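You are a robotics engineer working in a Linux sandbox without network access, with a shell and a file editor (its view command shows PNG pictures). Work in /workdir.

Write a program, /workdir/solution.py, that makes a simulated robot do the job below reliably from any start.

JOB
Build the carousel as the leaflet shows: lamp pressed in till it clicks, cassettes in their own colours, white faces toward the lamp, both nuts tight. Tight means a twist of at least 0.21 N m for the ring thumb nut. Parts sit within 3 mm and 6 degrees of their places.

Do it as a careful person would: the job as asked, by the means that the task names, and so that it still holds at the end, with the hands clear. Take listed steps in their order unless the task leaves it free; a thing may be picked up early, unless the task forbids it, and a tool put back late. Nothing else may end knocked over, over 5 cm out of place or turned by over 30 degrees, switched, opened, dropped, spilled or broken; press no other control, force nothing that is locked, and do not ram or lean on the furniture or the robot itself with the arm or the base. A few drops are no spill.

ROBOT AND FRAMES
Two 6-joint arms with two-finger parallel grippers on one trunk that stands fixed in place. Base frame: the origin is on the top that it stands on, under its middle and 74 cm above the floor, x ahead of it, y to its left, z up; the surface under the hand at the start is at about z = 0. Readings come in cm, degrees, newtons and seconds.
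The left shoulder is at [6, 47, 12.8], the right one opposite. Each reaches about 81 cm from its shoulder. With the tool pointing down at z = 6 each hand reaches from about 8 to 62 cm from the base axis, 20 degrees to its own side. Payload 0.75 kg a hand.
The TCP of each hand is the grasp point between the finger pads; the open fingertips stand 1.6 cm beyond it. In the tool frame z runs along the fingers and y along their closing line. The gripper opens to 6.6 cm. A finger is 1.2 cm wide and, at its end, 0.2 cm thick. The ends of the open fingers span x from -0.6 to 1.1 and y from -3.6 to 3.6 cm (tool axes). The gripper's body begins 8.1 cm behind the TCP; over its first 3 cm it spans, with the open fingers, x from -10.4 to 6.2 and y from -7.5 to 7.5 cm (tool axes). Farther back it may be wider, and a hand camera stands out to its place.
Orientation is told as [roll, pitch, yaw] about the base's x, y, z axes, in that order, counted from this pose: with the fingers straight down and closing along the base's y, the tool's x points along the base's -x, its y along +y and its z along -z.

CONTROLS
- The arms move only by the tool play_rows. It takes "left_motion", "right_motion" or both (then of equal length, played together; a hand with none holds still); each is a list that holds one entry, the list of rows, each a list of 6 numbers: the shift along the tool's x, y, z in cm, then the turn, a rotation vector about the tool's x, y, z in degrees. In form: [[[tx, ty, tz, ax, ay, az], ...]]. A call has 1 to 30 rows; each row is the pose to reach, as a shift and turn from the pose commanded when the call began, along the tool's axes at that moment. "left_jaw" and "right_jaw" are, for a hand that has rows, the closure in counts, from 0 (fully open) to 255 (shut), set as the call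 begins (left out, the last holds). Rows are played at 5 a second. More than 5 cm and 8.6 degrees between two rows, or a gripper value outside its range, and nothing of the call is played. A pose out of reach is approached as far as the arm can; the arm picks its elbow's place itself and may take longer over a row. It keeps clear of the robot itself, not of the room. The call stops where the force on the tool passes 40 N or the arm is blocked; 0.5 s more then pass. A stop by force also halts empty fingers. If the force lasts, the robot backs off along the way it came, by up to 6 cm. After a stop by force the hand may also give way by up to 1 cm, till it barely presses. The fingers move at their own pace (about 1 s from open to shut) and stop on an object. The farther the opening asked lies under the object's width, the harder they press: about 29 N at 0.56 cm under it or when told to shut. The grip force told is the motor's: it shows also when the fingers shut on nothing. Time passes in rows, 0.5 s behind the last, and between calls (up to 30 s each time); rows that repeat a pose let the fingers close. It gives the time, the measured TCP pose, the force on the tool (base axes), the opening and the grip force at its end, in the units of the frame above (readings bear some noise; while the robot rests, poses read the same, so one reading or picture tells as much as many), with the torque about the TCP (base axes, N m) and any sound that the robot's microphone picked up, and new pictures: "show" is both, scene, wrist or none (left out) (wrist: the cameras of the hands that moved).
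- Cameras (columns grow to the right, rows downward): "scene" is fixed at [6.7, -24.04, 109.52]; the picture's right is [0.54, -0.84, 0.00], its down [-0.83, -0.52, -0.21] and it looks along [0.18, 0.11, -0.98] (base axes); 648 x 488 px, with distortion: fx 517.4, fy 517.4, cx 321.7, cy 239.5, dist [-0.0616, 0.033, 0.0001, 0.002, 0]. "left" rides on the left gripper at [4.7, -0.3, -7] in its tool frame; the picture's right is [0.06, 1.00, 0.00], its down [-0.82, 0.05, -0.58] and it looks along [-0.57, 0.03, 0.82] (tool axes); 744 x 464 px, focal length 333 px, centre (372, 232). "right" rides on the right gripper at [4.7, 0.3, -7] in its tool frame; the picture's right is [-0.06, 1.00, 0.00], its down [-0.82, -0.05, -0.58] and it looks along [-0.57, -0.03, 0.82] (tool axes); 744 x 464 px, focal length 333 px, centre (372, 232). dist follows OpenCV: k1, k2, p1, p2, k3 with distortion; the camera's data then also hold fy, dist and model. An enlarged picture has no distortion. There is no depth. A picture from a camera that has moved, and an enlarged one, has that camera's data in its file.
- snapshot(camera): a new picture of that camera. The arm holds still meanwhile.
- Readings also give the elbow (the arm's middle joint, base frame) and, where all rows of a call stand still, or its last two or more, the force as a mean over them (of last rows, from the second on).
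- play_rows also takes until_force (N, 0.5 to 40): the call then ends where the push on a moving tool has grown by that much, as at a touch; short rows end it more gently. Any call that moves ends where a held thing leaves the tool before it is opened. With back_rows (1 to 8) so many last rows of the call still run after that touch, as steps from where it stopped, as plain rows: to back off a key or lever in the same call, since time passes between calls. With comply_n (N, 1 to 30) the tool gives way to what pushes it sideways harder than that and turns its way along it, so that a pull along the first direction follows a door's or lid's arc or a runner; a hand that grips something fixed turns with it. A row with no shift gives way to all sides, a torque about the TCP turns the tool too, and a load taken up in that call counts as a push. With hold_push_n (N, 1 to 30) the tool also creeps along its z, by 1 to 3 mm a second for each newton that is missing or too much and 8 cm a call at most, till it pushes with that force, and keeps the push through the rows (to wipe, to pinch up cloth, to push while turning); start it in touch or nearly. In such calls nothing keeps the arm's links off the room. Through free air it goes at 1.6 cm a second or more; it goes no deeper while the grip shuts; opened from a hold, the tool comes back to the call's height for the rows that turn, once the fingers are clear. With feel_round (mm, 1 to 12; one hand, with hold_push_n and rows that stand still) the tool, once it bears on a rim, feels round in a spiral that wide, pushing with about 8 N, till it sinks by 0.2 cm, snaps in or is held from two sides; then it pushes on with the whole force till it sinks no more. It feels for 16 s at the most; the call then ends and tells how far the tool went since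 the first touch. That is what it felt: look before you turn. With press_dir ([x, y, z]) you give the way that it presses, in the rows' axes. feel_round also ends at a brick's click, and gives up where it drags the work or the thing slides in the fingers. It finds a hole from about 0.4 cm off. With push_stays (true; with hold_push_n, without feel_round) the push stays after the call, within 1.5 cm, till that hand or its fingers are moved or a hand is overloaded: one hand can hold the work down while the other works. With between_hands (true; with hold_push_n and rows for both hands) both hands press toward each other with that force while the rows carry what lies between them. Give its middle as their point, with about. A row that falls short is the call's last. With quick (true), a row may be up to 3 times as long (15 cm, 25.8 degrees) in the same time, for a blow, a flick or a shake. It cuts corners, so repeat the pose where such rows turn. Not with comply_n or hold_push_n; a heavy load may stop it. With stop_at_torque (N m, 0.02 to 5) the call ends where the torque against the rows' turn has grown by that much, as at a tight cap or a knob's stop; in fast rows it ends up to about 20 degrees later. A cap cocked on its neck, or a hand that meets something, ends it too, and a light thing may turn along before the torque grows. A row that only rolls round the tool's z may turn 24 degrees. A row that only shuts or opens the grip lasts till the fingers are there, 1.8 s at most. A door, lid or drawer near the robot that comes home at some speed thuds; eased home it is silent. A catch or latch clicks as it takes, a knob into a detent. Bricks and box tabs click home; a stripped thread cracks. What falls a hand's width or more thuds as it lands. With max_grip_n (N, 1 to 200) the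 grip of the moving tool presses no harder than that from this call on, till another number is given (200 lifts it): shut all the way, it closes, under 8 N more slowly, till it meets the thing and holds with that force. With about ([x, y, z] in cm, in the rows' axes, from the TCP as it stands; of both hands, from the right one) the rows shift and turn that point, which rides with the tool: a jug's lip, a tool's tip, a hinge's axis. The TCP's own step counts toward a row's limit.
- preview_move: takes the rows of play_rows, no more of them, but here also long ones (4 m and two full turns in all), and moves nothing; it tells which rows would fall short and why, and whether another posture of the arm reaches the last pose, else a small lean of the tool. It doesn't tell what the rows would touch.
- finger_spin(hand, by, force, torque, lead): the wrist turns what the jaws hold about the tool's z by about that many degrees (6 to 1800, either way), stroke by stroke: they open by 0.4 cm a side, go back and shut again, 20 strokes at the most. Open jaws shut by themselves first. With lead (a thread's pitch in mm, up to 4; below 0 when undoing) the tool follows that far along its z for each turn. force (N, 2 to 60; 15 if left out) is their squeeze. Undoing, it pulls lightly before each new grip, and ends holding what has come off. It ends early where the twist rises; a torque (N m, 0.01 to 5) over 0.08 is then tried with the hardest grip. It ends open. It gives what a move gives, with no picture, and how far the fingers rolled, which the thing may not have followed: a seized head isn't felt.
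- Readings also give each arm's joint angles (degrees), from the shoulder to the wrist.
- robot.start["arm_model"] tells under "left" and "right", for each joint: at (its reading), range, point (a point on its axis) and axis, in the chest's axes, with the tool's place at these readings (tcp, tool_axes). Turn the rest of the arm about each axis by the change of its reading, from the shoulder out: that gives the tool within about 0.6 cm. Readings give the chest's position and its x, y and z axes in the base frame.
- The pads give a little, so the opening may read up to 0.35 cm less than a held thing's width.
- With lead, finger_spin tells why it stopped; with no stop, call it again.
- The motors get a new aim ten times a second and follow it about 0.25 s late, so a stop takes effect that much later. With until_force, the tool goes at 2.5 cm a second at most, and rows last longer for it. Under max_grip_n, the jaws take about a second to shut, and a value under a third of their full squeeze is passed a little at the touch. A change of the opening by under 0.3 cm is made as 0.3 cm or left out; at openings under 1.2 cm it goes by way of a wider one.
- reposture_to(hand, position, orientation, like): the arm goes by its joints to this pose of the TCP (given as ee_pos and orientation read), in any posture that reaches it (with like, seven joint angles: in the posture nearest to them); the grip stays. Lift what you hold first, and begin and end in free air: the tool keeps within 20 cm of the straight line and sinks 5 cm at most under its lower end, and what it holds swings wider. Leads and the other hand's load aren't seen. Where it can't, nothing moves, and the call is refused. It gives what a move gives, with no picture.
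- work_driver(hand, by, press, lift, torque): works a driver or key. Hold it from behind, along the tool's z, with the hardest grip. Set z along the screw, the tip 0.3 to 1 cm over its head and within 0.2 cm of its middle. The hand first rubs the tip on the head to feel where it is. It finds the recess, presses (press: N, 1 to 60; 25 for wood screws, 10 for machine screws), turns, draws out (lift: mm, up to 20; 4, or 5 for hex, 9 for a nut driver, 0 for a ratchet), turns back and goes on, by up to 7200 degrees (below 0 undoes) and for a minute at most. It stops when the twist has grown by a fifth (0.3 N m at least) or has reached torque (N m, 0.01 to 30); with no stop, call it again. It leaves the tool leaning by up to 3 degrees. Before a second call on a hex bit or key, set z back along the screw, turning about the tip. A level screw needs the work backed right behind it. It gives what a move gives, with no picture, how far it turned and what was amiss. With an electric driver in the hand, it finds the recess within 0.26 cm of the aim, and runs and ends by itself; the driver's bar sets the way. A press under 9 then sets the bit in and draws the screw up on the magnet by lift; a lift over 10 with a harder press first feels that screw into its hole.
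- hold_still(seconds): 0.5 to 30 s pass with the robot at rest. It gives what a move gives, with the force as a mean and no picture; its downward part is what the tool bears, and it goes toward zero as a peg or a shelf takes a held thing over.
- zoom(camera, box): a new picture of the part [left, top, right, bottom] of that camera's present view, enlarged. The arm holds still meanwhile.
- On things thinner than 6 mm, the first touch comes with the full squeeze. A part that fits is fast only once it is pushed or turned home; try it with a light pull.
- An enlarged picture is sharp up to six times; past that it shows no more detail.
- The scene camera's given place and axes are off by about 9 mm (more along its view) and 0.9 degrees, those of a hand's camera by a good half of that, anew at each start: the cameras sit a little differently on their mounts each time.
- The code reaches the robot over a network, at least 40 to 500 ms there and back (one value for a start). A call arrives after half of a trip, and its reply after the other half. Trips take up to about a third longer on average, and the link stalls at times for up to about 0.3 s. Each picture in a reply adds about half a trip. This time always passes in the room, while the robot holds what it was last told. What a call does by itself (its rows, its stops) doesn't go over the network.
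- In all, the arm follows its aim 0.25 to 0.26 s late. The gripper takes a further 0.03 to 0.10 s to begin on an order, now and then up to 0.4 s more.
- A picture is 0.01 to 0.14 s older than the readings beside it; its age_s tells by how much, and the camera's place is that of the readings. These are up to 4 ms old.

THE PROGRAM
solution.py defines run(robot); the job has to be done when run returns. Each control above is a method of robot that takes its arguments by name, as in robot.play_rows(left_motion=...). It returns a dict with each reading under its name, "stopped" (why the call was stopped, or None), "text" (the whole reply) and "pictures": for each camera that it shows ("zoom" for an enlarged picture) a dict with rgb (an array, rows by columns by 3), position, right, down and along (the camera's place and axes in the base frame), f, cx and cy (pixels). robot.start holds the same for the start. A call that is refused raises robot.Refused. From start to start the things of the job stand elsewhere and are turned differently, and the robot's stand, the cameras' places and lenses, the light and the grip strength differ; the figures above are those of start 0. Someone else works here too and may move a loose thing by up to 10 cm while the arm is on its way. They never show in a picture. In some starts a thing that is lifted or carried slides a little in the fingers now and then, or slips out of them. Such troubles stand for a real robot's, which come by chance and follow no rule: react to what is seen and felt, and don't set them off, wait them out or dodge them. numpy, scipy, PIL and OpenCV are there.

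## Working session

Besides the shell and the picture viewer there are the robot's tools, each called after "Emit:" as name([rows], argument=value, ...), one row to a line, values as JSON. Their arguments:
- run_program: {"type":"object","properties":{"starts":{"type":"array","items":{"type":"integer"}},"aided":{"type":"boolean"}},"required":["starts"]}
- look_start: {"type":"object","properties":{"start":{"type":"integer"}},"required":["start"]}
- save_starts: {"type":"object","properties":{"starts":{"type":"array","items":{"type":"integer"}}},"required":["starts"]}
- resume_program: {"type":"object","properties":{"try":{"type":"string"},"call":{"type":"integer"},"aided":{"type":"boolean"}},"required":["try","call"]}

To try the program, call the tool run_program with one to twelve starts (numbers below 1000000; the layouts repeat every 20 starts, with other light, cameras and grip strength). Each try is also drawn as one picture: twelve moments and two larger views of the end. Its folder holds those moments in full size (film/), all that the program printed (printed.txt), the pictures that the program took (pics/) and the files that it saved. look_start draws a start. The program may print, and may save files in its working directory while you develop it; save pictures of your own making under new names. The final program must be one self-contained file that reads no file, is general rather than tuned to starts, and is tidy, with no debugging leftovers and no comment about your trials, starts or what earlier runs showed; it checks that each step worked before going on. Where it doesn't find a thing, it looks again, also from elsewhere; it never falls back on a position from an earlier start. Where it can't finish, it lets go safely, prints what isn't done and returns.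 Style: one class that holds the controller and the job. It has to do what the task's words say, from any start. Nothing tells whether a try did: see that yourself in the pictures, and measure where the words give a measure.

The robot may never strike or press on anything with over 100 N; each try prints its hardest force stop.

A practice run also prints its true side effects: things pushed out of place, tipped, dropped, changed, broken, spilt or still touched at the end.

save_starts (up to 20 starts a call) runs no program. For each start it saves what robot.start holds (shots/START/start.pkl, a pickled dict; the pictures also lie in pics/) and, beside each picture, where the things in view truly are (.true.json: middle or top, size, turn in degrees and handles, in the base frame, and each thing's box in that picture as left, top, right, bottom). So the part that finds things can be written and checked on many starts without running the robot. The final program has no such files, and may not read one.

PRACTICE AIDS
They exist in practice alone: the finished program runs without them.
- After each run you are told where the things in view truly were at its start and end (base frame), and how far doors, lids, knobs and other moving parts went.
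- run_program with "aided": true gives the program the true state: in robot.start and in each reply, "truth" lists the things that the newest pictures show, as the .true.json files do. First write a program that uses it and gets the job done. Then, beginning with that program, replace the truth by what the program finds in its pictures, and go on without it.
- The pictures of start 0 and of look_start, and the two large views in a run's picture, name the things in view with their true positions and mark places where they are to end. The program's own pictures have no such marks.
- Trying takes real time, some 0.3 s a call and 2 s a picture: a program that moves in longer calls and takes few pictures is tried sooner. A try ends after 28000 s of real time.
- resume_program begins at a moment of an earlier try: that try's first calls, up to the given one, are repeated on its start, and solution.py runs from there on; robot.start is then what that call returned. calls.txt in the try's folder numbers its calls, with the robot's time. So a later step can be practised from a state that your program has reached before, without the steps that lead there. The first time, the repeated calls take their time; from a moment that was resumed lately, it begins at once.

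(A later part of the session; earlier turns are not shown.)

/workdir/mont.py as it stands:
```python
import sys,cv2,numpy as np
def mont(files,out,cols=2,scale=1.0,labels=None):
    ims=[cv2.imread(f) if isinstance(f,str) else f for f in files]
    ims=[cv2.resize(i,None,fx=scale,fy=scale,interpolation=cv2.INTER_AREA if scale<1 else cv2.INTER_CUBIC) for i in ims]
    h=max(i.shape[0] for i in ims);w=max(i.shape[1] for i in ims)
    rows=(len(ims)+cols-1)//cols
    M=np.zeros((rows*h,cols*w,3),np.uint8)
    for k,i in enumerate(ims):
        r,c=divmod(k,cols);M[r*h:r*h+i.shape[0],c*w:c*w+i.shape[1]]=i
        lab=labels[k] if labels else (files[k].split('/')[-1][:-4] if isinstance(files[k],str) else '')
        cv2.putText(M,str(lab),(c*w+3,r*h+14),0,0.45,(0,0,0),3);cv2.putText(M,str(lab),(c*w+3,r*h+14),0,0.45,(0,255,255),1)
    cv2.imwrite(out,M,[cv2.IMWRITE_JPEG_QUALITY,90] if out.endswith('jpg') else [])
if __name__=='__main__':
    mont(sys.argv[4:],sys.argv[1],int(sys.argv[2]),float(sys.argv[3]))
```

```bash
cd /workdir; cat dev/p1_math.py dev/p2_shape.py
```

```text
"""Build the light carousel: lamp, eight cassettes, filter sleeve, top ring and two thumb nuts.

Lengths are in cm, angles in degrees; poses are 4 x 4 matrices.
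"""
import cv2
import numpy as np
from scipy.spatial import ConvexHull
from scipy.spatial.transform import Rotation

# ---------------------------------------------------------------- poses

DOWN = np.diag([-1.0, 1.0, -1.0])


def pose(rot=np.eye(3), pos=(0, 0, 0)):
    out = np.eye(4)
    out[:3, :3], out[:3, 3] = rot, pos
    return out


def shift(x=0.0, y=0.0, z=0.0):
    return pose(pos=(x, y, z))


def rot(vector):
    return cv2.Rodrigues(np.radians(np.asarray(vector, float)))[0]


def turn(x=0.0, y=0.0, z=0.0):
    return pose(rot((x, y, z)))


def rotvec(matrix):
    return np.degrees(Rotation.from_matrix(matrix[:3, :3]).as_rotvec())


def inv(T):
    return pose(T[:3, :3].T, -T[:3, :3].T @ T[:3, 3])


def apply(T, points):
    return np.asarray(points, float) @ T[:3, :3].T + T[:3, 3]


def nudge(T, step):
    """T shifted by step[:3] and turned about its own origin by step[3:], along the outer axes."""
    return pose(rot(step[3:]) @ T[:3, :3], T[:3, 3] + step[:3])


def gap(A, B):
    """The step that nudges pose B to pose A."""
    return np.r_[A[:3, 3] - B[:3, 3], rotvec(A[:3, :3] @ B[:3, :3].T)]


def norm(v):
    return np.linalg.norm(v, axis=-1)


def unit(v):
    return v / np.maximum(norm(v), 1e-9)[..., None]


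def wrap(angle, period=360.0):
    return (angle + period / 2) % period - period / 2


def heading(v):
    return float(np.degrees(np.arctan2(v[1], v[0])))


def lean(T):
    """The angle between a pose's z and the vertical."""
    return float(np.degrees(np.arccos(np.clip(T[2, 2], -1, 1))))


def ramp(x, low, high):
    return np.clip((x - low) / (high - low), 0, 1)


# ---------------------------------------------------------------- models of the things

class Shape:
    """A rigid thing as solids, which hide what is behind them, and as edges to look for."""

    def __init__(self, spacing=0.25):
        self.spacing = spacing
        self.hulls, self.tubes, self.walls = [], [], []
        self.points, self.ways = np.zeros((0, 3)), np.zeros((0, 3))

    def edge(self, points, ways):
        self.points, self.ways = np.r_[self.points, points], np.r_[self.ways, ways]

    def line_samples(self, a, b):
        a, b = np.asarray(a, float), np.asarray(b, float)
        n = max(2, int(norm(b - a) / self.spacing))
        return a + np.outer((np.arange(n) + 0.7) / (n + 0.4), b - a), np.tile(unit(b - a), (n, 1))

    def line(self, a, b):
        self.edge(*self.line_samples(a, b))

    def loop(self, corners):
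        for a, b in zip(corners, np.roll(corners, -1, 0)):
            self.line(a, b)

    def circle(self, radius, z, at=(0, 0)):
        a = np.linspace(0, 2 * np.pi, max(16, int(2 * np.pi * radius / self.spacing)), endpoint=False)
        c, s, zero = np.cos(a), np.sin(a), 0 * a
        self.edge(np.c_[at[0] + radius * c, at[1] + radius * s, zero + z], np.c_[-s, c, zero])

    def hull(self, stuff, corners):
        planes = np.unique(ConvexHull(corners).equations.round(6), axis=0)
        self.hulls.append((np.array(corners, float), planes, stuff))

    def prism(self, stuff, foot, top, edges=True):
        self.hull(stuff, np.r_[foot, top])
        if edges:
            self.loop(foot)
            self.loop(top)
            for a, b in zip(foot, top):
                self.line(a, b)

    def box(self, stuff, low, high, frame=np.eye(4), edges=True):
        self.prism(stuff, *(apply(frame, rectangle(low, high, z)) for z in (low[2], high[2])), edges)

    def tube(self, stuff, radius, z0, z1, bore=0.0, at=(0, 0), rims=(0, 1), sides=True):
        self.tubes.append((np.array(at, float), radius, bore, z0, z1, stuff))
        for k in rims:
            self.circle(radius, (z0, z1)[k], at)
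        if sides:
            self.walls.append((np.array(at, float), radius, z0, z1))

    def edges(self, eye):
        """Points on the edges and their directions, with the round walls' outlines as seen from the eye."""
        points, ways = [self.points], [self.ways]
        for at, radius, z0, z1 in self.walls:
            away = eye[:2] - at
            if norm(away) > 1.3 * radius:
                for side in (-1, 1):
                    a = np.arctan2(away[1], away[0]) + side * np.arccos(radius / norm(away))
                    p = at + radius * np.array([np.cos(a), np.sin(a)])
                    for store, new in zip((points, ways), self.line_samples([*p, z0], [*p, z1])):
                        store.append(new)
        return np.concatenate(points), np.concatenate(ways)

    def cast(self, eye, rays):
        """How far along each ray the first solid lies, and what it is made of."""
        depth, made_of = np.full(len(rays), np.inf), np.zeros(len(rays), int)

        def keep(enter, leave, stuff):
            hit = (enter < leave) & (enter > 0) & (enter < depth)
            depth[hit], made_of[hit] = enter[hit], STUFFS.index(stuff)

        with np.errstate(all="ignore"):
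            for _, planes, stuff in self.hulls:
                rate = planes[:, :3] @ rays.T
                t = -(planes[:, :3] @ eye + planes[:, 3])[:, None] / rate
                keep(np.where(rate < 0, t, -np.inf).max(0), np.where(rate >= 0, t, np.inf).min(0), stuff)
            dd = (rays[:, :2] ** 2).sum(1)
            for at, radius, bore, z0, z1, stuff in self.tubes:
                e = eye[:2] - at
                middle = -(rays[:, :2] @ e) / dd
                miss = e @ e / dd - middle ** 2
                half = np.sqrt(radius ** 2 / dd - miss)
                a, b = (z0 - eye[2]) / rays[:, 2], (z1 - eye[2]) / rays[:, 2]
                enter = np.maximum(np.minimum(a, b), middle - half)
                leave = np.minimum(np.maximum(a, b), middle + half)
                if bore:
                    half = np.sqrt(bore ** 2 / dd - miss)
                    enter = np.where(np.abs(enter - middle) < half, middle + half, enter)
                keep(enter, leave, stuff)
        return depth, made_of


def rectangle(low, high, z):
    return np.array([[low[0], low[1], z], [high[0], low[1], z], [high[0], high[1], z], [low[0], high[1], z]])


HUES = {"brown": 19, "purple": 272, "blue": 229, "teal": 183, "green": 134, "yellow": 51, "orange": 24, "red": 356}
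STUFFS = ["unknown", "grey", "white", "black", "brass", "amber", *HUES]
SLOT_ANGLES = {"teal": 36, "blue": 72, "purple": 108, "brown": 144,
               "green": -36, "yellow": -72, "orange": -108, "red": -144}
```

```bash
cd /workdir; cat dev/p3_vision.py dev/p4_arm.py dev/lib.py
```

```text
# ---------------------------------------------------------------- pictures and fitting

class View:
    """A picture without distortion; `pose` is the camera's (x right, y down, z along the view)."""

    def __init__(self, picture):
        rgb = np.ascontiguousarray(picture["rgb"])
        self.f, self.centre = picture["f"], np.array([picture["cx"], picture["cy"]]) - 0.5
        if picture.get("dist") is not None:
            K = np.array([[self.f, 0, self.centre[0]], [0, picture.get("fy", self.f), self.centre[1]], [0, 0, 1]])
            plain = K.copy()
            plain[1, 1] = self.f
            rgb = cv2.undistort(rgb, K, np.array(picture["dist"], float), None, plain)
        self.rgb = rgb.astype(np.float32)
        self.size = np.array(rgb.shape[1::-1])
        axes = np.c_[picture["right"], picture["down"], picture["along"]]
        self.pose = pose(Rotation.from_matrix(axes).as_matrix(), picture["position"])
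        self.tint = np.ones(3, np.float32)
        self.hidden = None
        self.maps = {}

    def pixels(self, points):
        local = apply(inv(self.pose), points)
        return self.f * local[..., :2] / np.maximum(local[..., 2:], 0.1) + self.centre

    def rays(self, pixels):
        flat = (np.asarray(pixels, float) - self.centre) / self.f
        return unit(np.concatenate([flat, np.ones_like(flat[..., :1])], -1)) @ self.pose[:3, :3].T

    def on_plane(self, pixels, z):
        rays, eye = self.rays(pixels), self.pose[:3, 3]
        return eye + rays * ((z - eye[2]) / np.minimum(rays[..., 2], -1e-3))[..., None]

    def shows(self, pixels, margin=1):
        inside = ((pixels >= margin) & (pixels <= self.size - 1 - margin)).all(-1)
        if self.hidden is not None:
            inside &= ~self.at(self.hidden, pixels)
        return inside

    def at(self, image, pixels):
        index = np.clip(np.rint(pixels), 0, self.size - 1).astype(int)
        return image[index[..., 1], index[..., 0]]

    def likeness(self, stuff):
        """For each pixel, from 0 to 1, how much it looks like that stuff."""
        if "hsv" not in self.maps:
            smooth = cv2.GaussianBlur(self.rgb, (0, 0), 0.8) / self.tint
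            self.maps["hsv"] = cv2.split(cv2.cvtColor(smooth / 255, cv2.COLOR_RGB2HSV))
        if stuff not in self.maps:
            self.maps[stuff] = likeness(stuff, *self.maps["hsv"]).astype(np.float32)
        return self.maps[stuff]


def likeness(stuff, hue, sat, val):
    def hue_near(centre, width):
        return ramp(np.abs(wrap(hue - centre)), 1.6 * width, width) * ramp(val, 0.05, 0.10)

    if stuff == "black":
        return ramp(val, 0.45, 0.28)
    if stuff == "white":
        return ramp(sat, 0.30, 0.18) * ramp(val, 0.25, 0.40)
    if stuff == "grey":
        return ramp(sat, 0.35, 0.20)
    if stuff == "brass":
        return hue_near(40, 14) * ramp(sat, 0.35, 0.5)
    if stuff == "amber":
        return hue_near(32, 14) * ramp(sat, 0.15, 0.3)
    width, low = {"brown": (11, 0.25), "orange": (10, 0.4), "red": (10, 0.3), "yellow": (10, 0.35), "green": (22, 0.2),
                  "teal": (11, 0.3), "blue": (10, 0.35), "purple": (17, 0.2)}[stuff]
    return hue_near(HUES[stuff], width) * ramp(sat, low, low + 0.15)


def sample(image, pixels):
    pixels = pixels.astype(np.float32)
    return cv2.remap(image, pixels[..., 0], pixels[..., 1], cv2.INTER_LINEAR, borderMode=cv2.BORDER_REPLICATE)


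class Edges:
    """A model's visible edge points in one view, each with the picture's edges across it."""

    def __init__(self, view, shape, T, reach, others=(), most=900):
        self.view = view
        eye = view.pose[:3, 3]
        points, ways = shape.edges(apply(inv(T), eye))
        world = apply(T, points)
        pixels = view.pixels(world)
        along = view.pixels(world + 0.01 * ways @ T[:3, :3].T) - pixels
        far = norm(world - eye)
        keep = view.shows(pixels, 3) & (norm(along) * far / view.f > 0.001)
        keep = np.flatnonzero(keep)
        if len(keep):
            own = shape.cast(apply(inv(T), eye), unit(world[keep] - eye) @ T[:3, :3])[0]
            keep = keep[own > far[keep] - 0.12]
        keep = keep[np.linspace(0, len(keep) - 1, min(most, len(keep))).astype(int)]
        along = unit(along[keep])
        across = along[:, ::-1] * [-1, 1]
        stuffs, clear = [], np.ones(len(keep), bool)
        for side in (-1.5, 1.5):
            rays = view.rays(pixels[keep] + side * across)
            depth, made_of = shape.cast(apply(inv(T), eye), rays @ T[:3, :3])
            for other, place in others:
                nearer = other.cast(apply(inv(place), eye), rays @ place[:3, :3])[0]
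                clear &= nearer > far[keep] - 0.1
                made_of[nearer < depth] = 0
            stuffs.append(made_of)
        keep, along = keep[clear], along[clear]
        self.points, self.pixels, self.across = points[keep], pixels[keep], across[clear]
        self.stuffs = np.array(stuffs)[:, clear]
        if len(keep):
            self.scan(along, int(np.ceil(reach)))

    def scan(self, along, reach):
        view, pad = self.view, 3
        steps = np.arange(-reach - pad, reach + pad + 1)
        line = self.pixels[:, None] + steps[:, None] * self.across[:, None]
        colours = np.sqrt(sum(sample(view.rgb, line + k * along[:, None]) for k in (-2, -1, 0, 1, 2)) / 5 + 8)
        slope = norm(colours[:, 2:] - colours[:, :-2])
        before, here, after = slope[:, 1:-3], slope[:, 2:-2], slope[:, 3:-1]
        self.offsets = steps[pad:-pad] + np.clip((after - before) / np.maximum(4 * here - 2 * (before + after), 1e-6), -0.5, 0.5)
        strength = np.where((here >= before) & (here > after), here ** 2 / (here ** 2 + 0.8 ** 2) + 0.04 * here, 0)
        gate = np.ones_like(strength)
        sides = (np.s_[:-2 * pad], np.s_[2 * pad:])
        for k in (0, 1):
            for index in np.unique(self.stuffs[k]):
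                if index:
                    rows = self.stuffs[k] == index
                    like = sample(view.likeness(STUFFS[index]), line[rows])
                    gate[rows] *= 0.03 + np.maximum(like[:, sides[k]], like[:, 1:-1][:, (np.s_[:-4], np.s_[4:])[k]])
                    if STUFFS[index] not in ("grey", "white"):
                        border = (self.stuffs[1 - k][rows] != index)[:, None]
                        gate[rows] *= np.where(border, 1 - 0.8 * like[:, sides[1 - k]], 1)
        self.strength = strength * gate * view.shows(line[:, pad:-pad])

    def match(self, T, blur):
        """How far each point lies from its edge (pixels), how sure that is, and how it changes as T is nudged."""
        view = self.view
        arm = self.points @ T[:3, :3].T
        local = apply(inv(view.pose), arm + T[:3, 3])
        moved = ((view.pixels(arm + T[:3, 3]) - self.pixels) * self.across).sum(1)
        apart = self.offsets - moved[:, None]
        odds = self.strength * np.exp(-0.5 * (apart / blur) ** 2)
        total = odds.sum(1)
        miss = (odds * apart).sum(1) / (total + 1e-9)
        grad = np.c_[self.across, -(self.across * local[:, :2]).sum(1) / local[:, 2]] * view.f / local[:, 2:]
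        grad = grad @ view.pose[:3, :3].T
        return miss, total / (total + 0.15), np.c_[grad, np.radians(np.cross(arm, grad))]


def fit(views, shape, start, spread, reach=12, others=(), expect=None):
    """Lay a model on the pictures' edges. `spread` is how far it may lie from `expect` (x, y, z, turns about them).

    Returns the pose, the share of its visible edges that were found, and the pose's uncertainty.
    """
    T, expect = start, start if expect is None else expect
    prior = np.diag(1 / np.asarray(spread, float) ** 2)
    blurs = [0.9, 0.9]
    while blurs[0] < reach / 2.2:
        blurs.insert(0, blurs[0] * 1.8)
    for blur in blurs:
        sets = [Edges(v, shape, T, 3 * blur + 1, others, 900 if blur < 2 else 450) for v in views]
        sets = [s for s in sets if len(s.points)]
        if not sets:
            return start, 0.0, np.asarray(spread, float)
        for _ in range(5):
            miss, sure, slope = (np.concatenate(a) for a in zip(*(s.match(T, blur) for s in sets)))
            weight = sure / (1.5 * blur) ** 2
            info = slope.T @ (slope * weight[:, None]) + prior
            T = nudge(T, np.linalg.solve(info, slope.T @ (weight * miss) + prior @ gap(expect, T)))
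    return T, float(np.mean(sure * (np.abs(miss) < 1.2))), np.sqrt(np.diag(np.linalg.inv(info)))


# ---------------------------------------------------------------- the arms

JOINTS = [0, 1, 3, 4, 5, 6]


class Chain:
    """An arm's kinematics, from the model that the robot tells."""

    def __init__(self, model, chest):
        self.zero = np.array(model["at"], float)[JOINTS]
        self.limits = np.array(model["range"], float)[JOINTS]
        self.points = apply(chest, np.array(model["point"])[JOINTS])
        self.axes = unit(np.array(model["axis"], float)[JOINTS]) @ chest[:3, :3].T
        self.home = chest @ pose(Rotation.from_matrix(np.transpose(model["tool_axes"])).as_matrix(), model["tcp"])
        self.shoulder = self.points[1]

    def forward(self, q):
        """The tool's pose, how each joint nudges it (per degree), and the joints' places."""
        T, axes, points = np.eye(4), [], []
        for axis, point, angle in zip(self.axes, self.points, q - self.zero):
            axes.append(T[:3, :3] @ axis)
            points.append(apply(T, point))
            R = rot(axis * angle)
            T = T @ pose(R, point - R @ point)
        T, axes, points = T @ self.home, np.array(axes), np.array(points)
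        return T, np.c_[np.radians(np.cross(axes, T[:3, 3] - points)), axes].T, points

    def inverse(self, T, seed):
        """The joint angles nearest to the seed that give this pose, or None."""
        q = np.array(seed, float)
        for _ in range(40):
            now, slope, _ = self.forward(q)
            miss = gap(T, now)
            if norm(miss) < 0.003:
                inside = (q > self.limits[:, 0] + 1) & (q < self.limits[:, 1] - 1)
                return q if inside.all() else None
            step = np.linalg.solve(slope.T @ slope + 1e-4 * np.eye(6), slope.T @ miss)
            q += step * min(1, 25 / np.abs(step).max())
        return None
import os,pickle,sys,json,glob,time
_d=os.path.dirname(os.path.abspath(__file__))
sys.path.insert(0,os.path.dirname(_d))
for _f in sorted(glob.glob(_d+'/p[0-9]*.py')): exec(compile(open(_f).read(),_f,'exec'))
from mont import mont
np.set_printoptions(precision=2,suppress=True,linewidth=170)
def draw(view,items,scale=1,others=(),img=None):
    im=cv2.resize(view.rgb.astype(np.uint8)[:,:,::-1],None,fx=scale,fy=scale,interpolation=cv2.INTER_CUBIC) if img is None else img
    for shape,T in items:
        e=Edges(view,shape,T,4,others,3000)
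        if not len(e.points): continue
        m,s,_=e.match(T,0.9)
        for p,mm,ss in zip(e.pixels,m,s):
            q=(p+0.5)*scale-0.5
            cv2.circle(im,(int(q[0]*8),int(q[1]*8)),6,(0,255,0) if ss>0.5 and abs(mm)<1.2 else (255,0,255),-1,cv2.LINE_AA,3)
    return im
```

```bash
cd /workdir; cat dev/base0.py; cat dev/t_base3.py | head -60; cat dev/ba.py; cat dev/t_parts.py; cat solution.py | head -80
```

```text
import numpy as np, pickle, time
from scipy.spatial.transform import Rotation as Rot
R0=np.diag([-1.,1,-1])
def T_(R,p):
    T=np.eye(4);T[:3,:3]=R;T[:3,3]=p;return T
def rpy(r,p,y): return Rot.from_euler('xyz',[r,p,y],degrees=True).as_matrix()@R0
def inv(T): return T_(T[:3,:3].T,-T[:3,:3].T@T[:3,3])
def rv(R): return np.degrees(Rot.from_matrix(R).as_rotvec())
def Rv(v): return Rot.from_rotvec(np.radians(v)).as_matrix()
class B:
    def __init__(s,robot):
        s.r=robot; s.last=robot.start; s.log=[]
        s.cmd={h:s.pose(h) for h in('left','right')}
        for h in s.cmd: s.cmd[h][:3,:3]=R0
    def pose(s,h): return T_(rpy(*s.last[h+'_orientation']),s.last[h+'_ee_pos'])
    def call(s,name,**k):
        t=time.time()
        r=getattr(s.r,name)(**k)
        s.last={**s.last,**r}
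        s.log.append((name,k,{a:b for a,b in r.items() if a!='pictures'},{h:s.cmd[h].copy() for h in s.cmd},time.time()-t))
        return r
    def rows(s,h,Ts):
        C=inv(s.cmd[h]);return [[*map(float,(C@T)[:3,3]),*map(float,rv((C@T)[:3,:3]))] for T in Ts]
    def path(s,A,T,step=3.,ang=8.):
        d=rv(A[:3,:3].T@T[:3,:3]);n=int(max(1,np.ceil(np.linalg.norm(T[:3,3]-A[:3,3])/step),np.ceil(np.linalg.norm(d)/ang)))
        return [T_(A[:3,:3]@Rv(d*i/n),A[:3,3]+(T[:3,3]-A[:3,3])*i/n) for i in range(1,n+1)]
    def play(s,h,Ts,jaw=None,**k):
        for i in range(0,len(Ts),30):
            kk=dict(k);kk[h+'_motion']=[s.rows(h,Ts[i:i+30])]
            if jaw is not None: kk[h+'_jaw']=jaw
            s.cmd[h]=Ts[i:i+30][-1].copy()
            r=s.call('play_rows',**kk)
            if r['stopped']: print('STOP',r['stopped'],r['text'])
        return r
    def go(s,h,T,**k): return s.play(h,s.path(s.cmd[h],T),**k)
    def err(s,h):
        P=s.pose(h);return np.round(P[:3,3]-s.cmd[h][:3,3],2),np.round(rv(P[:3,:3]@s.cmd[h][:3,:3].T),1)
    def save(s): pickle.dump(s.log,open('log.pkl','wb'))
def proj(p,X):
    d=np.atleast_2d(X)-p['position'];x=d@p['right']/(d@p['along']);y=d@p['down']/(d@p['along'])
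    if 'dist' in p:
        k1,k2,p1,p2,k3=p['dist'];r=x*x+y*y;g=1+k1*r+k2*r*r
        x,y=x*g+2*p1*x*y+p2*(r+2*x*x),y*g+p1*(r+2*y*y)+2*p2*x*y
    return np.c_[x*p['f']+p['cx'],y*p['f']+p['cy']]
def zoom_at(b,cam,p,X,rad):
    u,v=proj(p,X)[0];H,W=p['rgb'].shape[:2];d=(np.array(X)-p['position'])@p['along']
    hh=max(rad*p['f']/d,H/12);hw=hh*W/H
    u=np.clip(u,hw,W-hw);v=np.clip(v,hh,H-hh)
    return b.r.zoom(camera=cam,box=[int(u-hw),int(v-hh),int(u+hw),int(v+hh)])['pictures']['zoom']
from ba import *
import t_base
o=t_base.o
def base(P):
    s=Shape(0.3017);z=2.0
    s.tube('grey',P['plate_r'],P['foot'],P['cham'],rims=(0,1),sides=False);s.circle(P['top_r'],z)
    for c,a in SLOT_ANGLES.items():
        F=turn(z=a)@shift(7.6);w,l,iw,il=P['slot_w'],P['slot_l'],P['in_w'],P['in_l']
        s.box(c,(-w,-l,z),(-iw,l,P['slot_z']-.1),F,False);s.box(c,(iw,-l,z),(w,l,P['slot_z']-.1),F,False)
        s.box(c,(-w,-l,z),(w,-il,P['slot_z']-.1),F,False);s.box(c,(-w,il,z),(w,l,P['slot_z']-.1),F,False)
        f,t=[apply(F,rectangle((-w,-l),(w,l),zz)) for zz in(z,P['slot_z'])];s.loop(f);s.loop(t)
        for p,q in zip(f,t): s.line(p,q)
        s.loop(apply(F,rectangle((-iw,-il),(iw,il),z)))
        s.loop(apply(F,rectangle((-iw,-il),(iw,il),P['in_z'])))
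    s.tube('black',P['ring_r'],z,P['ring_z'],bore=P['ring_i'],rims=(0,1),sides=False)
    s.circle(P['ring_i'],z);s.circle(P['ring_i'],P['ring_iz'])
    s.tube('white',P['sock_r'],z,P['sock_z'],bore=P['sock_i'],rims=(1,));s.circle(P['sock_i'],P['sock_iz'])
    for x in(-7.6,7.6):
        s.tube('grey',P['post_r']*0.85,z,P['post_z'],at=(x,0),rims=(),sides=False)
        s.tube('grey',P['stud_r'],P['post_z'],P['stud_z']-0.1,at=(x,0),rims=(),sides=True)
        s.circle(P['tip_r'],P['stud_z'],(x,0))
        h=[np.array([x+P['post_r']*np.cos(a),P['post_r']*np.sin(a)]) for a in np.radians(np.arange(6)*60)]
        for p in h: s.line([*p,z],[*p,P['post_z']])
        s.loop(np.array([[*p,P['post_z']] for p in h]))
    return s
if __name__=='__main__':
    P=dict(plate_r=10.1,foot=0.3,cham=1.8,top_r=9.9,slot_w=0.935,slot_l=1.945,in_w=0.65,in_l=1.65,in_z=3.6,slot_z=3.98,ring_r=2.87,ring_z=2.78,ring_i=2.36,ring_iz=2.5,sock_r=1.335,sock_z=3.38,sock_i=0.56,sock_iz=3.25,post_r=0.752,post_z=12.15,stud_r=0.39,stud_z=14.35,tip_r=0.31)
    res=pickle.load(open('dev/base_res2.pkl','rb'))[1];obs=[];ids=[i for i,T in res]
    for i,T in res:
        v=View(o[i]['pic']);e=v.pose[:3,3];p=apply(T,[0,0,1.6]);p=e+(p-e)*7.6/7.75
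        obs.append([[v],pose(T[:3,:3],p)@shift(z=-2)])
    P=ba(base,P,list(P),obs,blurs=(2,2,2,2,1.5,1.5,1.5,1,1,1,1,1,1))
    pickle.dump((P,[(i,ob[1]) for i,ob in zip(ids,obs)]),open('dev/base_res3.pkl','wb'))
    S=base(P);mont([draw(ob[0][0],[(S,ob[1])],1.3) for i,ob in zip(ids,obs) if i in(10,33)],'v/a.jpg',2)
    W=t_base.W
    for i,ob in zip(ids,obs):
        x=o[i];E=W@inv(ob[1])   # true = E @ read
        if x['tag']=='base': print(i,np.array(x['q'])[[0,1,3,4,5,6]],'tcp err',gap(E@x['pose'],x['pose']))
from lib import *
def ba(make,P,free,obs,blurs=(3,3,2,2,1.5,1.5,1,1,1,1),spread=(3,3,3,6,6,6),verbose=True,pri=0.3):
    """obs: list of [views,T,others]; refine P[free] and the poses"""
    P=dict(P);P0=dict(P);n=len(free)
    for blur in blurs:
        S=make(P);Sd=[make({**P,k:P[k]+1e-5}) for k in free]
        H=np.eye(n)/pri**2;g=np.array([P0[k]-P[k] for k in free])/pri**2;back=[];qs=[]
        for ob in obs:
            views,T=ob[0],ob[1];Js=[];ms=[];ws=[]
            for v in views:
                e=Edges(v,S,T,3*blur+1,ob[2] if len(ob)>2 else (),3000)
                if not len(e.points): continue
                m,s,J=e.match(T,blur);eye=apply(inv(T),v.pose[:3,3]);A=S.edges(eye)[0]
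                from scipy.spatial import cKDTree
                idx=cKDTree(A).query(e.points)[1]
                D=[]
                for sd,k in zip(Sd,free):
                    B=sd.edges(eye)[0]
                    if len(B)!=len(A): B=make({**P,k:P[k]-1e-5}).edges(eye)[0];d=(A-B)[idx]/1e-5
                    else: d=(B-A)[idx]/1e-5
                    D.append(((d@T[:3,:3].T)*J[:,:3]).sum(1))
                Js.append(np.c_[J,np.array(D).T]);ms.append(m);ws.append(s/blur**2);qs.append(np.mean(s*(abs(m)<1.2)))
            J=np.concatenate(Js);m=np.concatenate(ms);w=np.concatenate(ws)
            F=J.T@(J*w[:,None]);b=J.T@(w*m);sp=np.array(ob[3] if len(ob)>3 else spread,float);Ai=np.linalg.inv(F[:6,:6]+np.diag(1/sp**2))
            H+=F[6:,6:]-F[6:,:6]@Ai@F[:6,6:];g+=b[6:]-F[6:,:6]@Ai@b[:6];back.append((Ai,F[:6,6:],b[:6]))
        d=np.linalg.solve(H,g)
        for k,x in zip(free,d): P[k]+=x
        for ob,(Ai,B,b) in zip(obs,back): ob[1]=nudge(ob[1],Ai@(b-B@d))
    sd=np.sqrt(np.diag(np.linalg.inv(H)))
    if verbose: print('q',round(np.mean(qs),2),' '.join('%s=%.3f(%.3f)'%(k,P[k],s) for k,s in zip(free,sd)))
    return P
from ba import *
z=pickle.load(open('runs/004_start12/z.pkl','rb'));o=pickle.load(open('runs/005_start11/z.pkl','rb'))
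import t_base
def at(t): return shift(t['centre'][0],t['centre'][1],t['foot_top_z'][0])@turn(z=t['yaw'])
tr12={t['name']:t for t in json.load(open('shots/12/pics/000_scene.true.json'))['things']}
def cas(c):
  def f(P):
    s=Shape(0.2017);w,t=1.6,P['t']
    s.box(c,(-w,-t,P['ch']),(w,t,10),edges=False)
    foot=rectangle((-w+P['cw'],-t+P['cw']),(w-P['cw'],t-P['cw']),0);mid=rectangle((-w,-t),(w,t),P['ch']);top=rectangle((-w,-t),(w,t),10)
    s.hull(c,np.r_[foot,mid]);s.loop(foot);s.loop(top)
    for a,b in zip(mid,top): s.line(a,b)
    def patch(stuff,hw,z0,z1,y0,y1,ye):
        s.box(stuff,(-hw,y0,z0),(hw,y1,z1),edges=False);s.loop(np.array([[-hw,ye,z0],[hw,ye,z0],[hw,ye,z1],[-hw,ye,z1]]))
    patch('white',P['lw'],P['l0'],P['l1'],-t-.01,-t+.1,-t-.01)
    patch(c,P['ww'],P['a0'],P['a1'],-t-.02,-t+.1,-t-.02);patch(c,P['ww'],P['b0'],P['b1'],-t-.02,-t+.1,-t-.02)
    patch('black',P['bw'],P['k0'],P['k1'],t-.1,t+.01,t+.01)
    return s
  return f
# the scene camera's error from the base
import t_base3
PB=pickle.load(open('dev/base_res3.pkl','rb'))[0];SB=t_base3.base(PB)
v=View(z[0][2]);W=at(tr12['carousel base']);t_base.W=W
best=max((fit([v],SB,nudge(W,np.r_[dx,dx,dz,0,0,0]),[2,2,2,1,1,1],20) for dx in(-1,0,1) for dz in(-1,0,1)),key=lambda r:r[1]);print(gap(best[0],W),best[1])
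E_=W@inv(best[0]);Z=[]
for n,t,p in z: v=View(p);v.pose=E_@v.pose;Z.append(v)
if __name__=='__main__':
    P=dict(t=0.6,ch=0.2,cw=0.12,lw=1.35,l0=2.2,l1=9.6,ww=1.0,a0=2.9,a1=5.3,b0=6.5,b1=9.1,bw=0.4,k0=4.2,k1=7.2);ims=[]
    for c,ids in(('red',[1,3]),('blue',[1,2]),('yellow',[2]),('orange',[4])):
        T=at(tr12[c+' strip cassette']);vs=[Z[i] for i in ids]
        T,q,_=fit(vs,cas(c)(P),T,[1,1,1,.3,.3,3],40)
        ob=[[vs,T,(),(1,1,1,.3,.3,3)]]
        fr=['lw','l0','l1','ww','a0','a1','b0','b1'] if c in('red','blue') else ['bw','k0','k1']
        P=ba(cas(c),P,fr+['t','ch','cw']*(c!='blue'),ob,blurs=(8,8,6,6,4,4,3,3,2,2,1.5,1,1,1));ims.append(draw(vs[0],[(cas(c)(P),ob[0][1])]));print(gap(ob[0][1],at(tr12[c+' strip cassette'])))
    mont(ims,'v/a.jpg',2)
import numpy as np, pickle, time
from scipy.spatial.transform import Rotation as Rot
R0=np.diag([-1.,1,-1])
def T_(R,p):
    T=np.eye(4);T[:3,:3]=R;T[:3,3]=p;return T
def rpy(r,p,y): return Rot.from_euler('xyz',[r,p,y],degrees=True).as_matrix()@R0
def inv(T): return T_(T[:3,:3].T,-T[:3,:3].T@T[:3,3])
def rv(R): return np.degrees(Rot.from_matrix(R).as_rotvec())
def Rv(v): return Rot.from_rotvec(np.radians(v)).as_matrix()
class B:
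    def __init__(s,robot):
        s.r=robot; s.last=robot.start; s.log=[]
        s.cmd={h:s.pose(h) for h in('left','right')}
        for h in s.cmd: s.cmd[h][:3,:3]=R0
    def pose(s,h): return T_(rpy(*s.last[h+'_orientation']),s.last[h+'_ee_pos'])
    def call(s,name,**k):
        t=time.time()
        r=getattr(s.r,name)(**k)
        s.last={**s.last,**r}
        s.log.append((name,k,{a:b for a,b in r.items() if a!='pictures'},{h:s.cmd[h].copy() for h in s.cmd},time.time()-t))
        return r
    def rows(s,h,Ts):
        C=inv(s.cmd[h]);return [[*map(float,(C@T)[:3,3]),*map(float,rv((C@T)[:3,:3]))] for T in Ts]
    def path(s,A,T,step=3.,ang=8.):
        d=rv(A[:3,:3].T@T[:3,:3]);n=int(max(1,np.ceil(np.linalg.norm(T[:3,3]-A[:3,3])/step),np.ceil(np.linalg.norm(d)/ang)))
        return [T_(A[:3,:3]@Rv(d*i/n),A[:3,3]+(T[:3,3]-A[:3,3])*i/n) for i in range(1,n+1)]
    def play(s,h,Ts,jaw=None,**k):
        for i in range(0,len(Ts),30):
            kk=dict(k);kk[h+'_motion']=[s.rows(h,Ts[i:i+30])]
            if jaw is not None: kk[h+'_jaw']=jaw
            s.cmd[h]=Ts[i:i+30][-1].copy()
            r=s.call('play_rows',**kk)
            if r['stopped']: print('STOP',r['stopped'],r['text'])
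        return r
    def go(s,h,T,**k): return s.play(h,s.path(s.cmd[h],T),**k)
    def err(s,h):
        P=s.pose(h);return np.round(P[:3,3]-s.cmd[h][:3,3],2),np.round(rv(P[:3,:3]@s.cmd[h][:3,:3].T),1)
    def save(s): pickle.dump(s.log,open('log.pkl','wb'))
def proj(p,X):
    d=np.atleast_2d(X)-p['position'];x=d@p['right']/(d@p['along']);y=d@p['down']/(d@p['along'])
    if 'dist' in p:
        k1,k2,p1,p2,k3=p['dist'];r=x*x+y*y;g=1+k1*r+k2*r*r
        x,y=x*g+2*p1*x*y+p2*(r+2*x*x),y*g+p1*(r+2*y*y)+2*p2*x*y
    return np.c_[x*p['f']+p['cx'],y*p['f']+p['cy']]
def zoom_at(b,cam,p,X,rad):
    u,v=proj(p,X)[0];H,W=p['rgb'].shape[:2];d=(np.array(X)-p['position'])@p['along']
    hh=max(rad*p['f']/d,H/12);hw=hh*W/H
    u=np.clip(u,hw,W-hw);v=np.clip(v,hh,H-hh)
    return b.r.zoom(camera=cam,box=[int(u-hw),int(v-hh),int(u+hw),int(v+hh)])['pictures']['zoom']
def run(robot):
    b=B(robot);h='right';out=[]
    tr={t['name']:t for t in robot.start['truth']}
    c=np.array(tr['carousel base']['centre']);c[2]=2
    p=robot.start['pictures']['scene']
    def rec(tag,h,p): out.append(dict(tag=tag,hand=h,pic=p,pose=b.pose(h),q=b.last[h+'_joint angles'],cmd=b.cmd[h].copy(),w=b.last[h+'_width']))
    rec('scene_base',h,zoom_at(b,'scene',p,c,11))
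    rec('scene_ring',h,zoom_at(b,'scene',p,tr['carousel top ring']['centre'],10))
    def view(h,X,yaw,tilt,dist,tag,rad=None,off=22):
        R=Rv([0,0,yaw])@Rv([0,-tilt,0])@R0
        d=R@np.array([-np.sin(np.radians(off)),0,np.cos(np.radians(off))])
        T=T_(R,np.array(X)-dist*d-R@[4.7,0,-7])
        r=b.go(h,T);r=b.play(h,[T],show='wrist');pp=r['pictures'][h];rec(tag,h,pp)
        if rad: rec(tag+'_z',h,zoom_at(b,h,pp,X,rad))
    b.go(h,T_(R0,[30,-50,26]))
    rc=tr['carousel top ring']['centre']
    view(h,rc,0,0,30,'ring',10);view(h,rc,90,0,30,'ring',10);view(h,rc,180-1,0,30,'ring',10);view(h,rc,90,0,30,'ring')
    for yaw in (90,45,0,-45,-90,-45,0,45,90,135,180,215,180):
        view(h,c,yaw,0,30,'base',10 if yaw%90==0 else None)
    view(h,c,90,0,30,'base')
    for yaw,tilt,d in((50,20,30),(50,35,30),(50,45,28),(0,30,28),(50,-10,30),(50,0,38),(50,0,30)):
        view(h,c,yaw,tilt,d,'base',9)
    b.go(h,T_(R0,[25,-50,28]))
    h='left'
    L=np.array(tr['arc lamp']['centre'])
    view(h,L,-60,0,24,'lamp',7)
    view(h,L,-60,20,26,'lamp',7,off=35)
    view(h,L,-80,20,26,'lamp',7,off=35)
    pickle.dump(out,open('z.pkl','wb'));b.save()
```

View /workdir/start0/pics/000_scene.png

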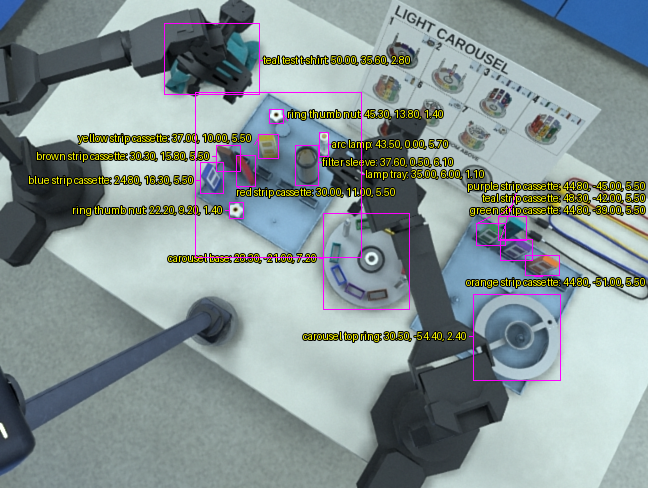

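```bash
cd /workdir; cat > dev/t_list.py <<'E'
from lib import *
for s in range(20):
    th=[]
    for f in glob.glob(f'shots/{s}/pics/*.true.json'):
        for t in json.load(open(f))['things']:
            if t['name'] not in [x['name'] for x in th] or (t['name']=='ring thumb nut' and all(x['centre']!=t['centre'] for x in th)): th.append(t)
    def f(n,yaw=True):
        return '|'.join('%.0f,%.0f'%tuple(t['centre'][:2])+('@%d'%t['yaw'] if yaw else '') for t in th if t['name'].startswith(n))
    print(s,'B',f('carousel base'),'L',f('arc',0),'S',f('filter',0),'R',f('carousel top'),'N',f('ring th',0),*[c[:2]+' '+f(c) for c in ('brown','blue','yellow','red','purple','teal ','green','orange')])
E
python3 dev/t_list.py | sed 's/|5[0-9],3[0-9]@[-0-9]*//'; rm -f v/a.jpg; cat > dev/t_v.py <<'E'
from lib import *
z=pickle.load(open('runs/004_start12/z.pkl','rb'));o=pickle.load(open('runs/005_start11/z.pkl','rb'))
print([(i,n) for i,(n,t,p) in enumerate(z)])
E
python3 dev/t_v.py
```

```text
[(0, 'carousel base'), (1, 'red strip cassette'), (2, 'yellow strip cassette'), (3, 'filter sleeve'), (4, 'carousel top ring'), (5, 'arc lamp'), (6, 'ring thumb nut'), (7, 'ring thumb nut')]Traceback (most recent call last):
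  File "/workdir/dev/t_list.py", line 9, in <module>
    print(s,'B',f('carousel base'),'L',f('arc',0),'S',f('filter',0),'R',f('carousel top'),'N',f('ring th',0),*[c[:2]+' '+f(c) for c in ('brown','blue','yellow','red','purple','teal ','green','orange')])
                                                                                                                         ~^^^
  File "/workdir/dev/t_list.py", line 8, in f
    return '|'.join('%.0f,%.0f'%tuple(t['centre'][:2])+('@%d'%t['yaw'] if yaw else '') for t in th if t['name'].startswith(n))
           ~~~~~~~~^^^^^^^^^^^^^^^^^^^^^^^^^^^^^^^^^^^^^^^^^^^^^^^^^^^^^^^^^^^^^^^^^^^^^^^^^^^^^^^^^^^^^^^^^^^^^^^^^^^^^^^^^^^
  File "/workdir/dev/t_list.py", line 8, in <genexpr>
    return '|'.join('%.0f,%.0f'%tuple(t['centre'][:2])+('@%d'%t['yaw'] if yaw else '') for t in th if t['name'].startswith(n))
                                                              ~^^^^^^^
KeyError: 'yaw'
```

```bash
cd /workdir; sed -i "s/t\['yaw'\] if yaw/t.get('yaw',999) if yaw/; s/'teal '/'teal s'/" dev/t_list.py; python3 dev/t_list.py; cat > dev/t_v.py <<'E'
from lib import *
z=pickle.load(open('runs/004_start12/z.pkl','rb'));o=pickle.load(open('runs/005_start11/z.pkl','rb'))
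b=lambda p:np.ascontiguousarray(p['rgb'][:,:,::-1])
mont([b(z[i][2]) for i in (3,4,5,6)]+[b(o[i]['pic']) for i in (45,47)],'v/a.jpg',2)
E
python3 dev/t_v.py
```

```text
0 B 28,-21@76 L 44,0 S 38,0 R 30,-54@143 N 45,14|22,9 br 30,16@98 bl 25,16@7 ye 37,10@-54 re 30,11@65 pu 45,-45@-90 te 48,-42@88 gr 45,-39@-90 or 45,-51@-90
1 B 34,-21@-97 L 43,-0 S 38,11 R 33,-54@-173 N 26,15|26,-3 br 36,-6@-171 bl 34,20@176 ye 45,15@79 re 25,6@31 pu 45,-45@-90 te 48,-42@-88 gr 48,-56@-32 or 48,-51@-72
2 B 26,-26@-10 L 43,-5 S 22,-1 R 30,-56@12 N 27,9|28,-8 br 29,3@42 bl 36,-8@-105 ye 37,7@-165 re 22,6@73 pu 47,-50@-81 te 45,-62@-90 gr 45,-44@-90 or 45,-56@-90
3 B 31,-19@-88 L 42,1 S 42,12 R 30,-54@-14 N 24,18|28,15 br 28,0@-76 bl 37,8@87 ye 23,9@66 re 38,-4@-115 pu 48,-55@79 te 45,-57@-90 gr 48,-42@93 or 
4 B 37,-21@-172 L 44,1 S 44,12 R 30,-48@-90 N 31,9|26,-2 br 25,4@39 bl 29,17@81 ye 24,17@-168 re 38,11@117 pu 45,-45@-90 te 45,-57@-90 gr 48,-44@95 or 45,-51@-90
5 B 28,-22@-83 L 43,0 S 42,11 R 31,-59@-161 N 34,13|24,7 br 25,17@-157 bl 29,8@-86 ye 39,-5@-103 re 36,2@-35 pu 45,-45@-90 te 45,-57@-90 gr 45,-39@-90 or 45,-51@-90
6 B 32,-22@-86 L 41,-1 S 44,13 R 33,-61@3 N 35,6|25,4 br 34,2@170 bl 37,-2@-78 ye 28,10@-123 re 33,15@72 pu 49,-34@160 te 45,-57@-90 gr 47,-41@-112 or 45,-51@-90
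7 B 22,-20@-10 L 44,0 S 40,7 R 34,-45@87 N 30,-2|23,6 br 24,16@-85 bl 39,16@141 ye 29,16@173 re 37,-3@95 pu 45,-45@-90 te 45,-57@-90 gr 45,-39@-90 or 45,-51@-90
8 B 32,-21@-92 L 44,0 S 24,8 R 32,-56@-91 N 39,1|36,10 br 28,-4@42 bl 39,-3@179 ye 35,17@-47 re 24,16@64 pu 45,-45@-90 te 45,-57@-90 gr 45,-39@-90 or 45,-51@-90
9 B 30,-21@-91 L 44,0 S 42,16 R 32,-44@-80 N 26,-1|26,6 br 37,7@65 bl 31,17@-107 ye 36,16@-33 re 48,12@-68 pu 47,-42@-176 te 47,-50@-110 gr 48,-46@81 or 47,-58@87
10 B 30,-20@-99 L 44,0 S 38,8 R 31,-52@-62 N 26,10|26,16 br 30,5@30 bl 26,-2@-171 ye 47,16@-97 re 38,1@-60 pu 45,-45@-90 te 45,-57@-90 gr 45,-39@-90 or 45,-51@-90
11 B 27,-21@94 L 41,1 S 37,17 R 32,-46@-100 N 24,14|38,10 br 26,18@114 bl 24,9@-111 ye 30,15@82 re 37,4@112 pu 45,-45@-90 te 46,-60@6 gr 48,-41@-93 or 45,-51@-90
12 B 35,-22@77 L 42,-0 S 37,1 R 31,-59@67 N 26,18|26,12 br 38,-6@179 bl 32,15@-94 ye 39,17@78 re 36,8@-173 pu 45,-45@-90 te 45,-57@-90 gr 45,-39@-90 or 27,-42@-19
13 B 30,-26@-95 L 44,-5 S 38,-2 R 29,-61@89 N 46,11|24,-2 br 24,11@173 bl 39,11@-4 ye 25,-9@16 re 35,7@-146 pu 45,-50@-90 te 45,-62@-90 gr 26,-44@-138 or 45,-56@-90
14 B 39,-16@-97 L 44,5 S 26,6 R 29,-41@21 N 46,22|37,8 br 37,15@-104 bl 39,22@168 ye 29,22@-136 re 39,1@109 pu 48,-39@-62 te 45,-52@-90 gr 45,-34@-90 or 45,-46@-90
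15 B 30,-21@-91 L 44,0 S 41,16 R 30,-46@168 N 37,2|29,11 br 22,6@-98 bl 30,-6@-2 ye 38,-4@-63 re 24,-5@-141 pu 48,-49@100 te 45,-57@-90 gr 48,-43@72 or 48,-57@103
16 B 26,-20@96 L 44,0 S 46,15 R 29,-56@32 N 28,14|23,4 br 38,9@89 bl 37,-1@-154 ye 24,-4@-32 re 29,-5@119 pu 45,-45@-90 te 48,-59@-96 gr 45,-39@-90 or 45,-51@-90
17 B 22,-18@93 L 44,5 S 39,19 R 30,-43@-90 N 18,24|22,16 br 38,11@-166 bl 29,0@-26 ye 38,0@138 re 32,2@-90 pu 45,-40@-90 te 45,-52@-90 gr 45,-34@-90 or 46,-48@95
18 B 26,-28@-1 L 44,-4 S 38,8 R 31,-59@75 N 26,3|27,-6 br 36,-7@52 bl 30,12@-51 ye 20,3@-91 re 29,8@59 pu 48,-52@99 te 50,-43@87 gr 45,-44@-90 or 45,-56@-90
19 B 29,-21@101 L 44,0 S 40,14 R 29,-51@-14 N 23,10|27,4 br 23,16@175 bl 36,2@121 ye 30,16@-11 re 38,-2@-168 pu 45,-45@-90 te 48,-46@-103 gr 45,-39@-90 or 50,-63@36
```

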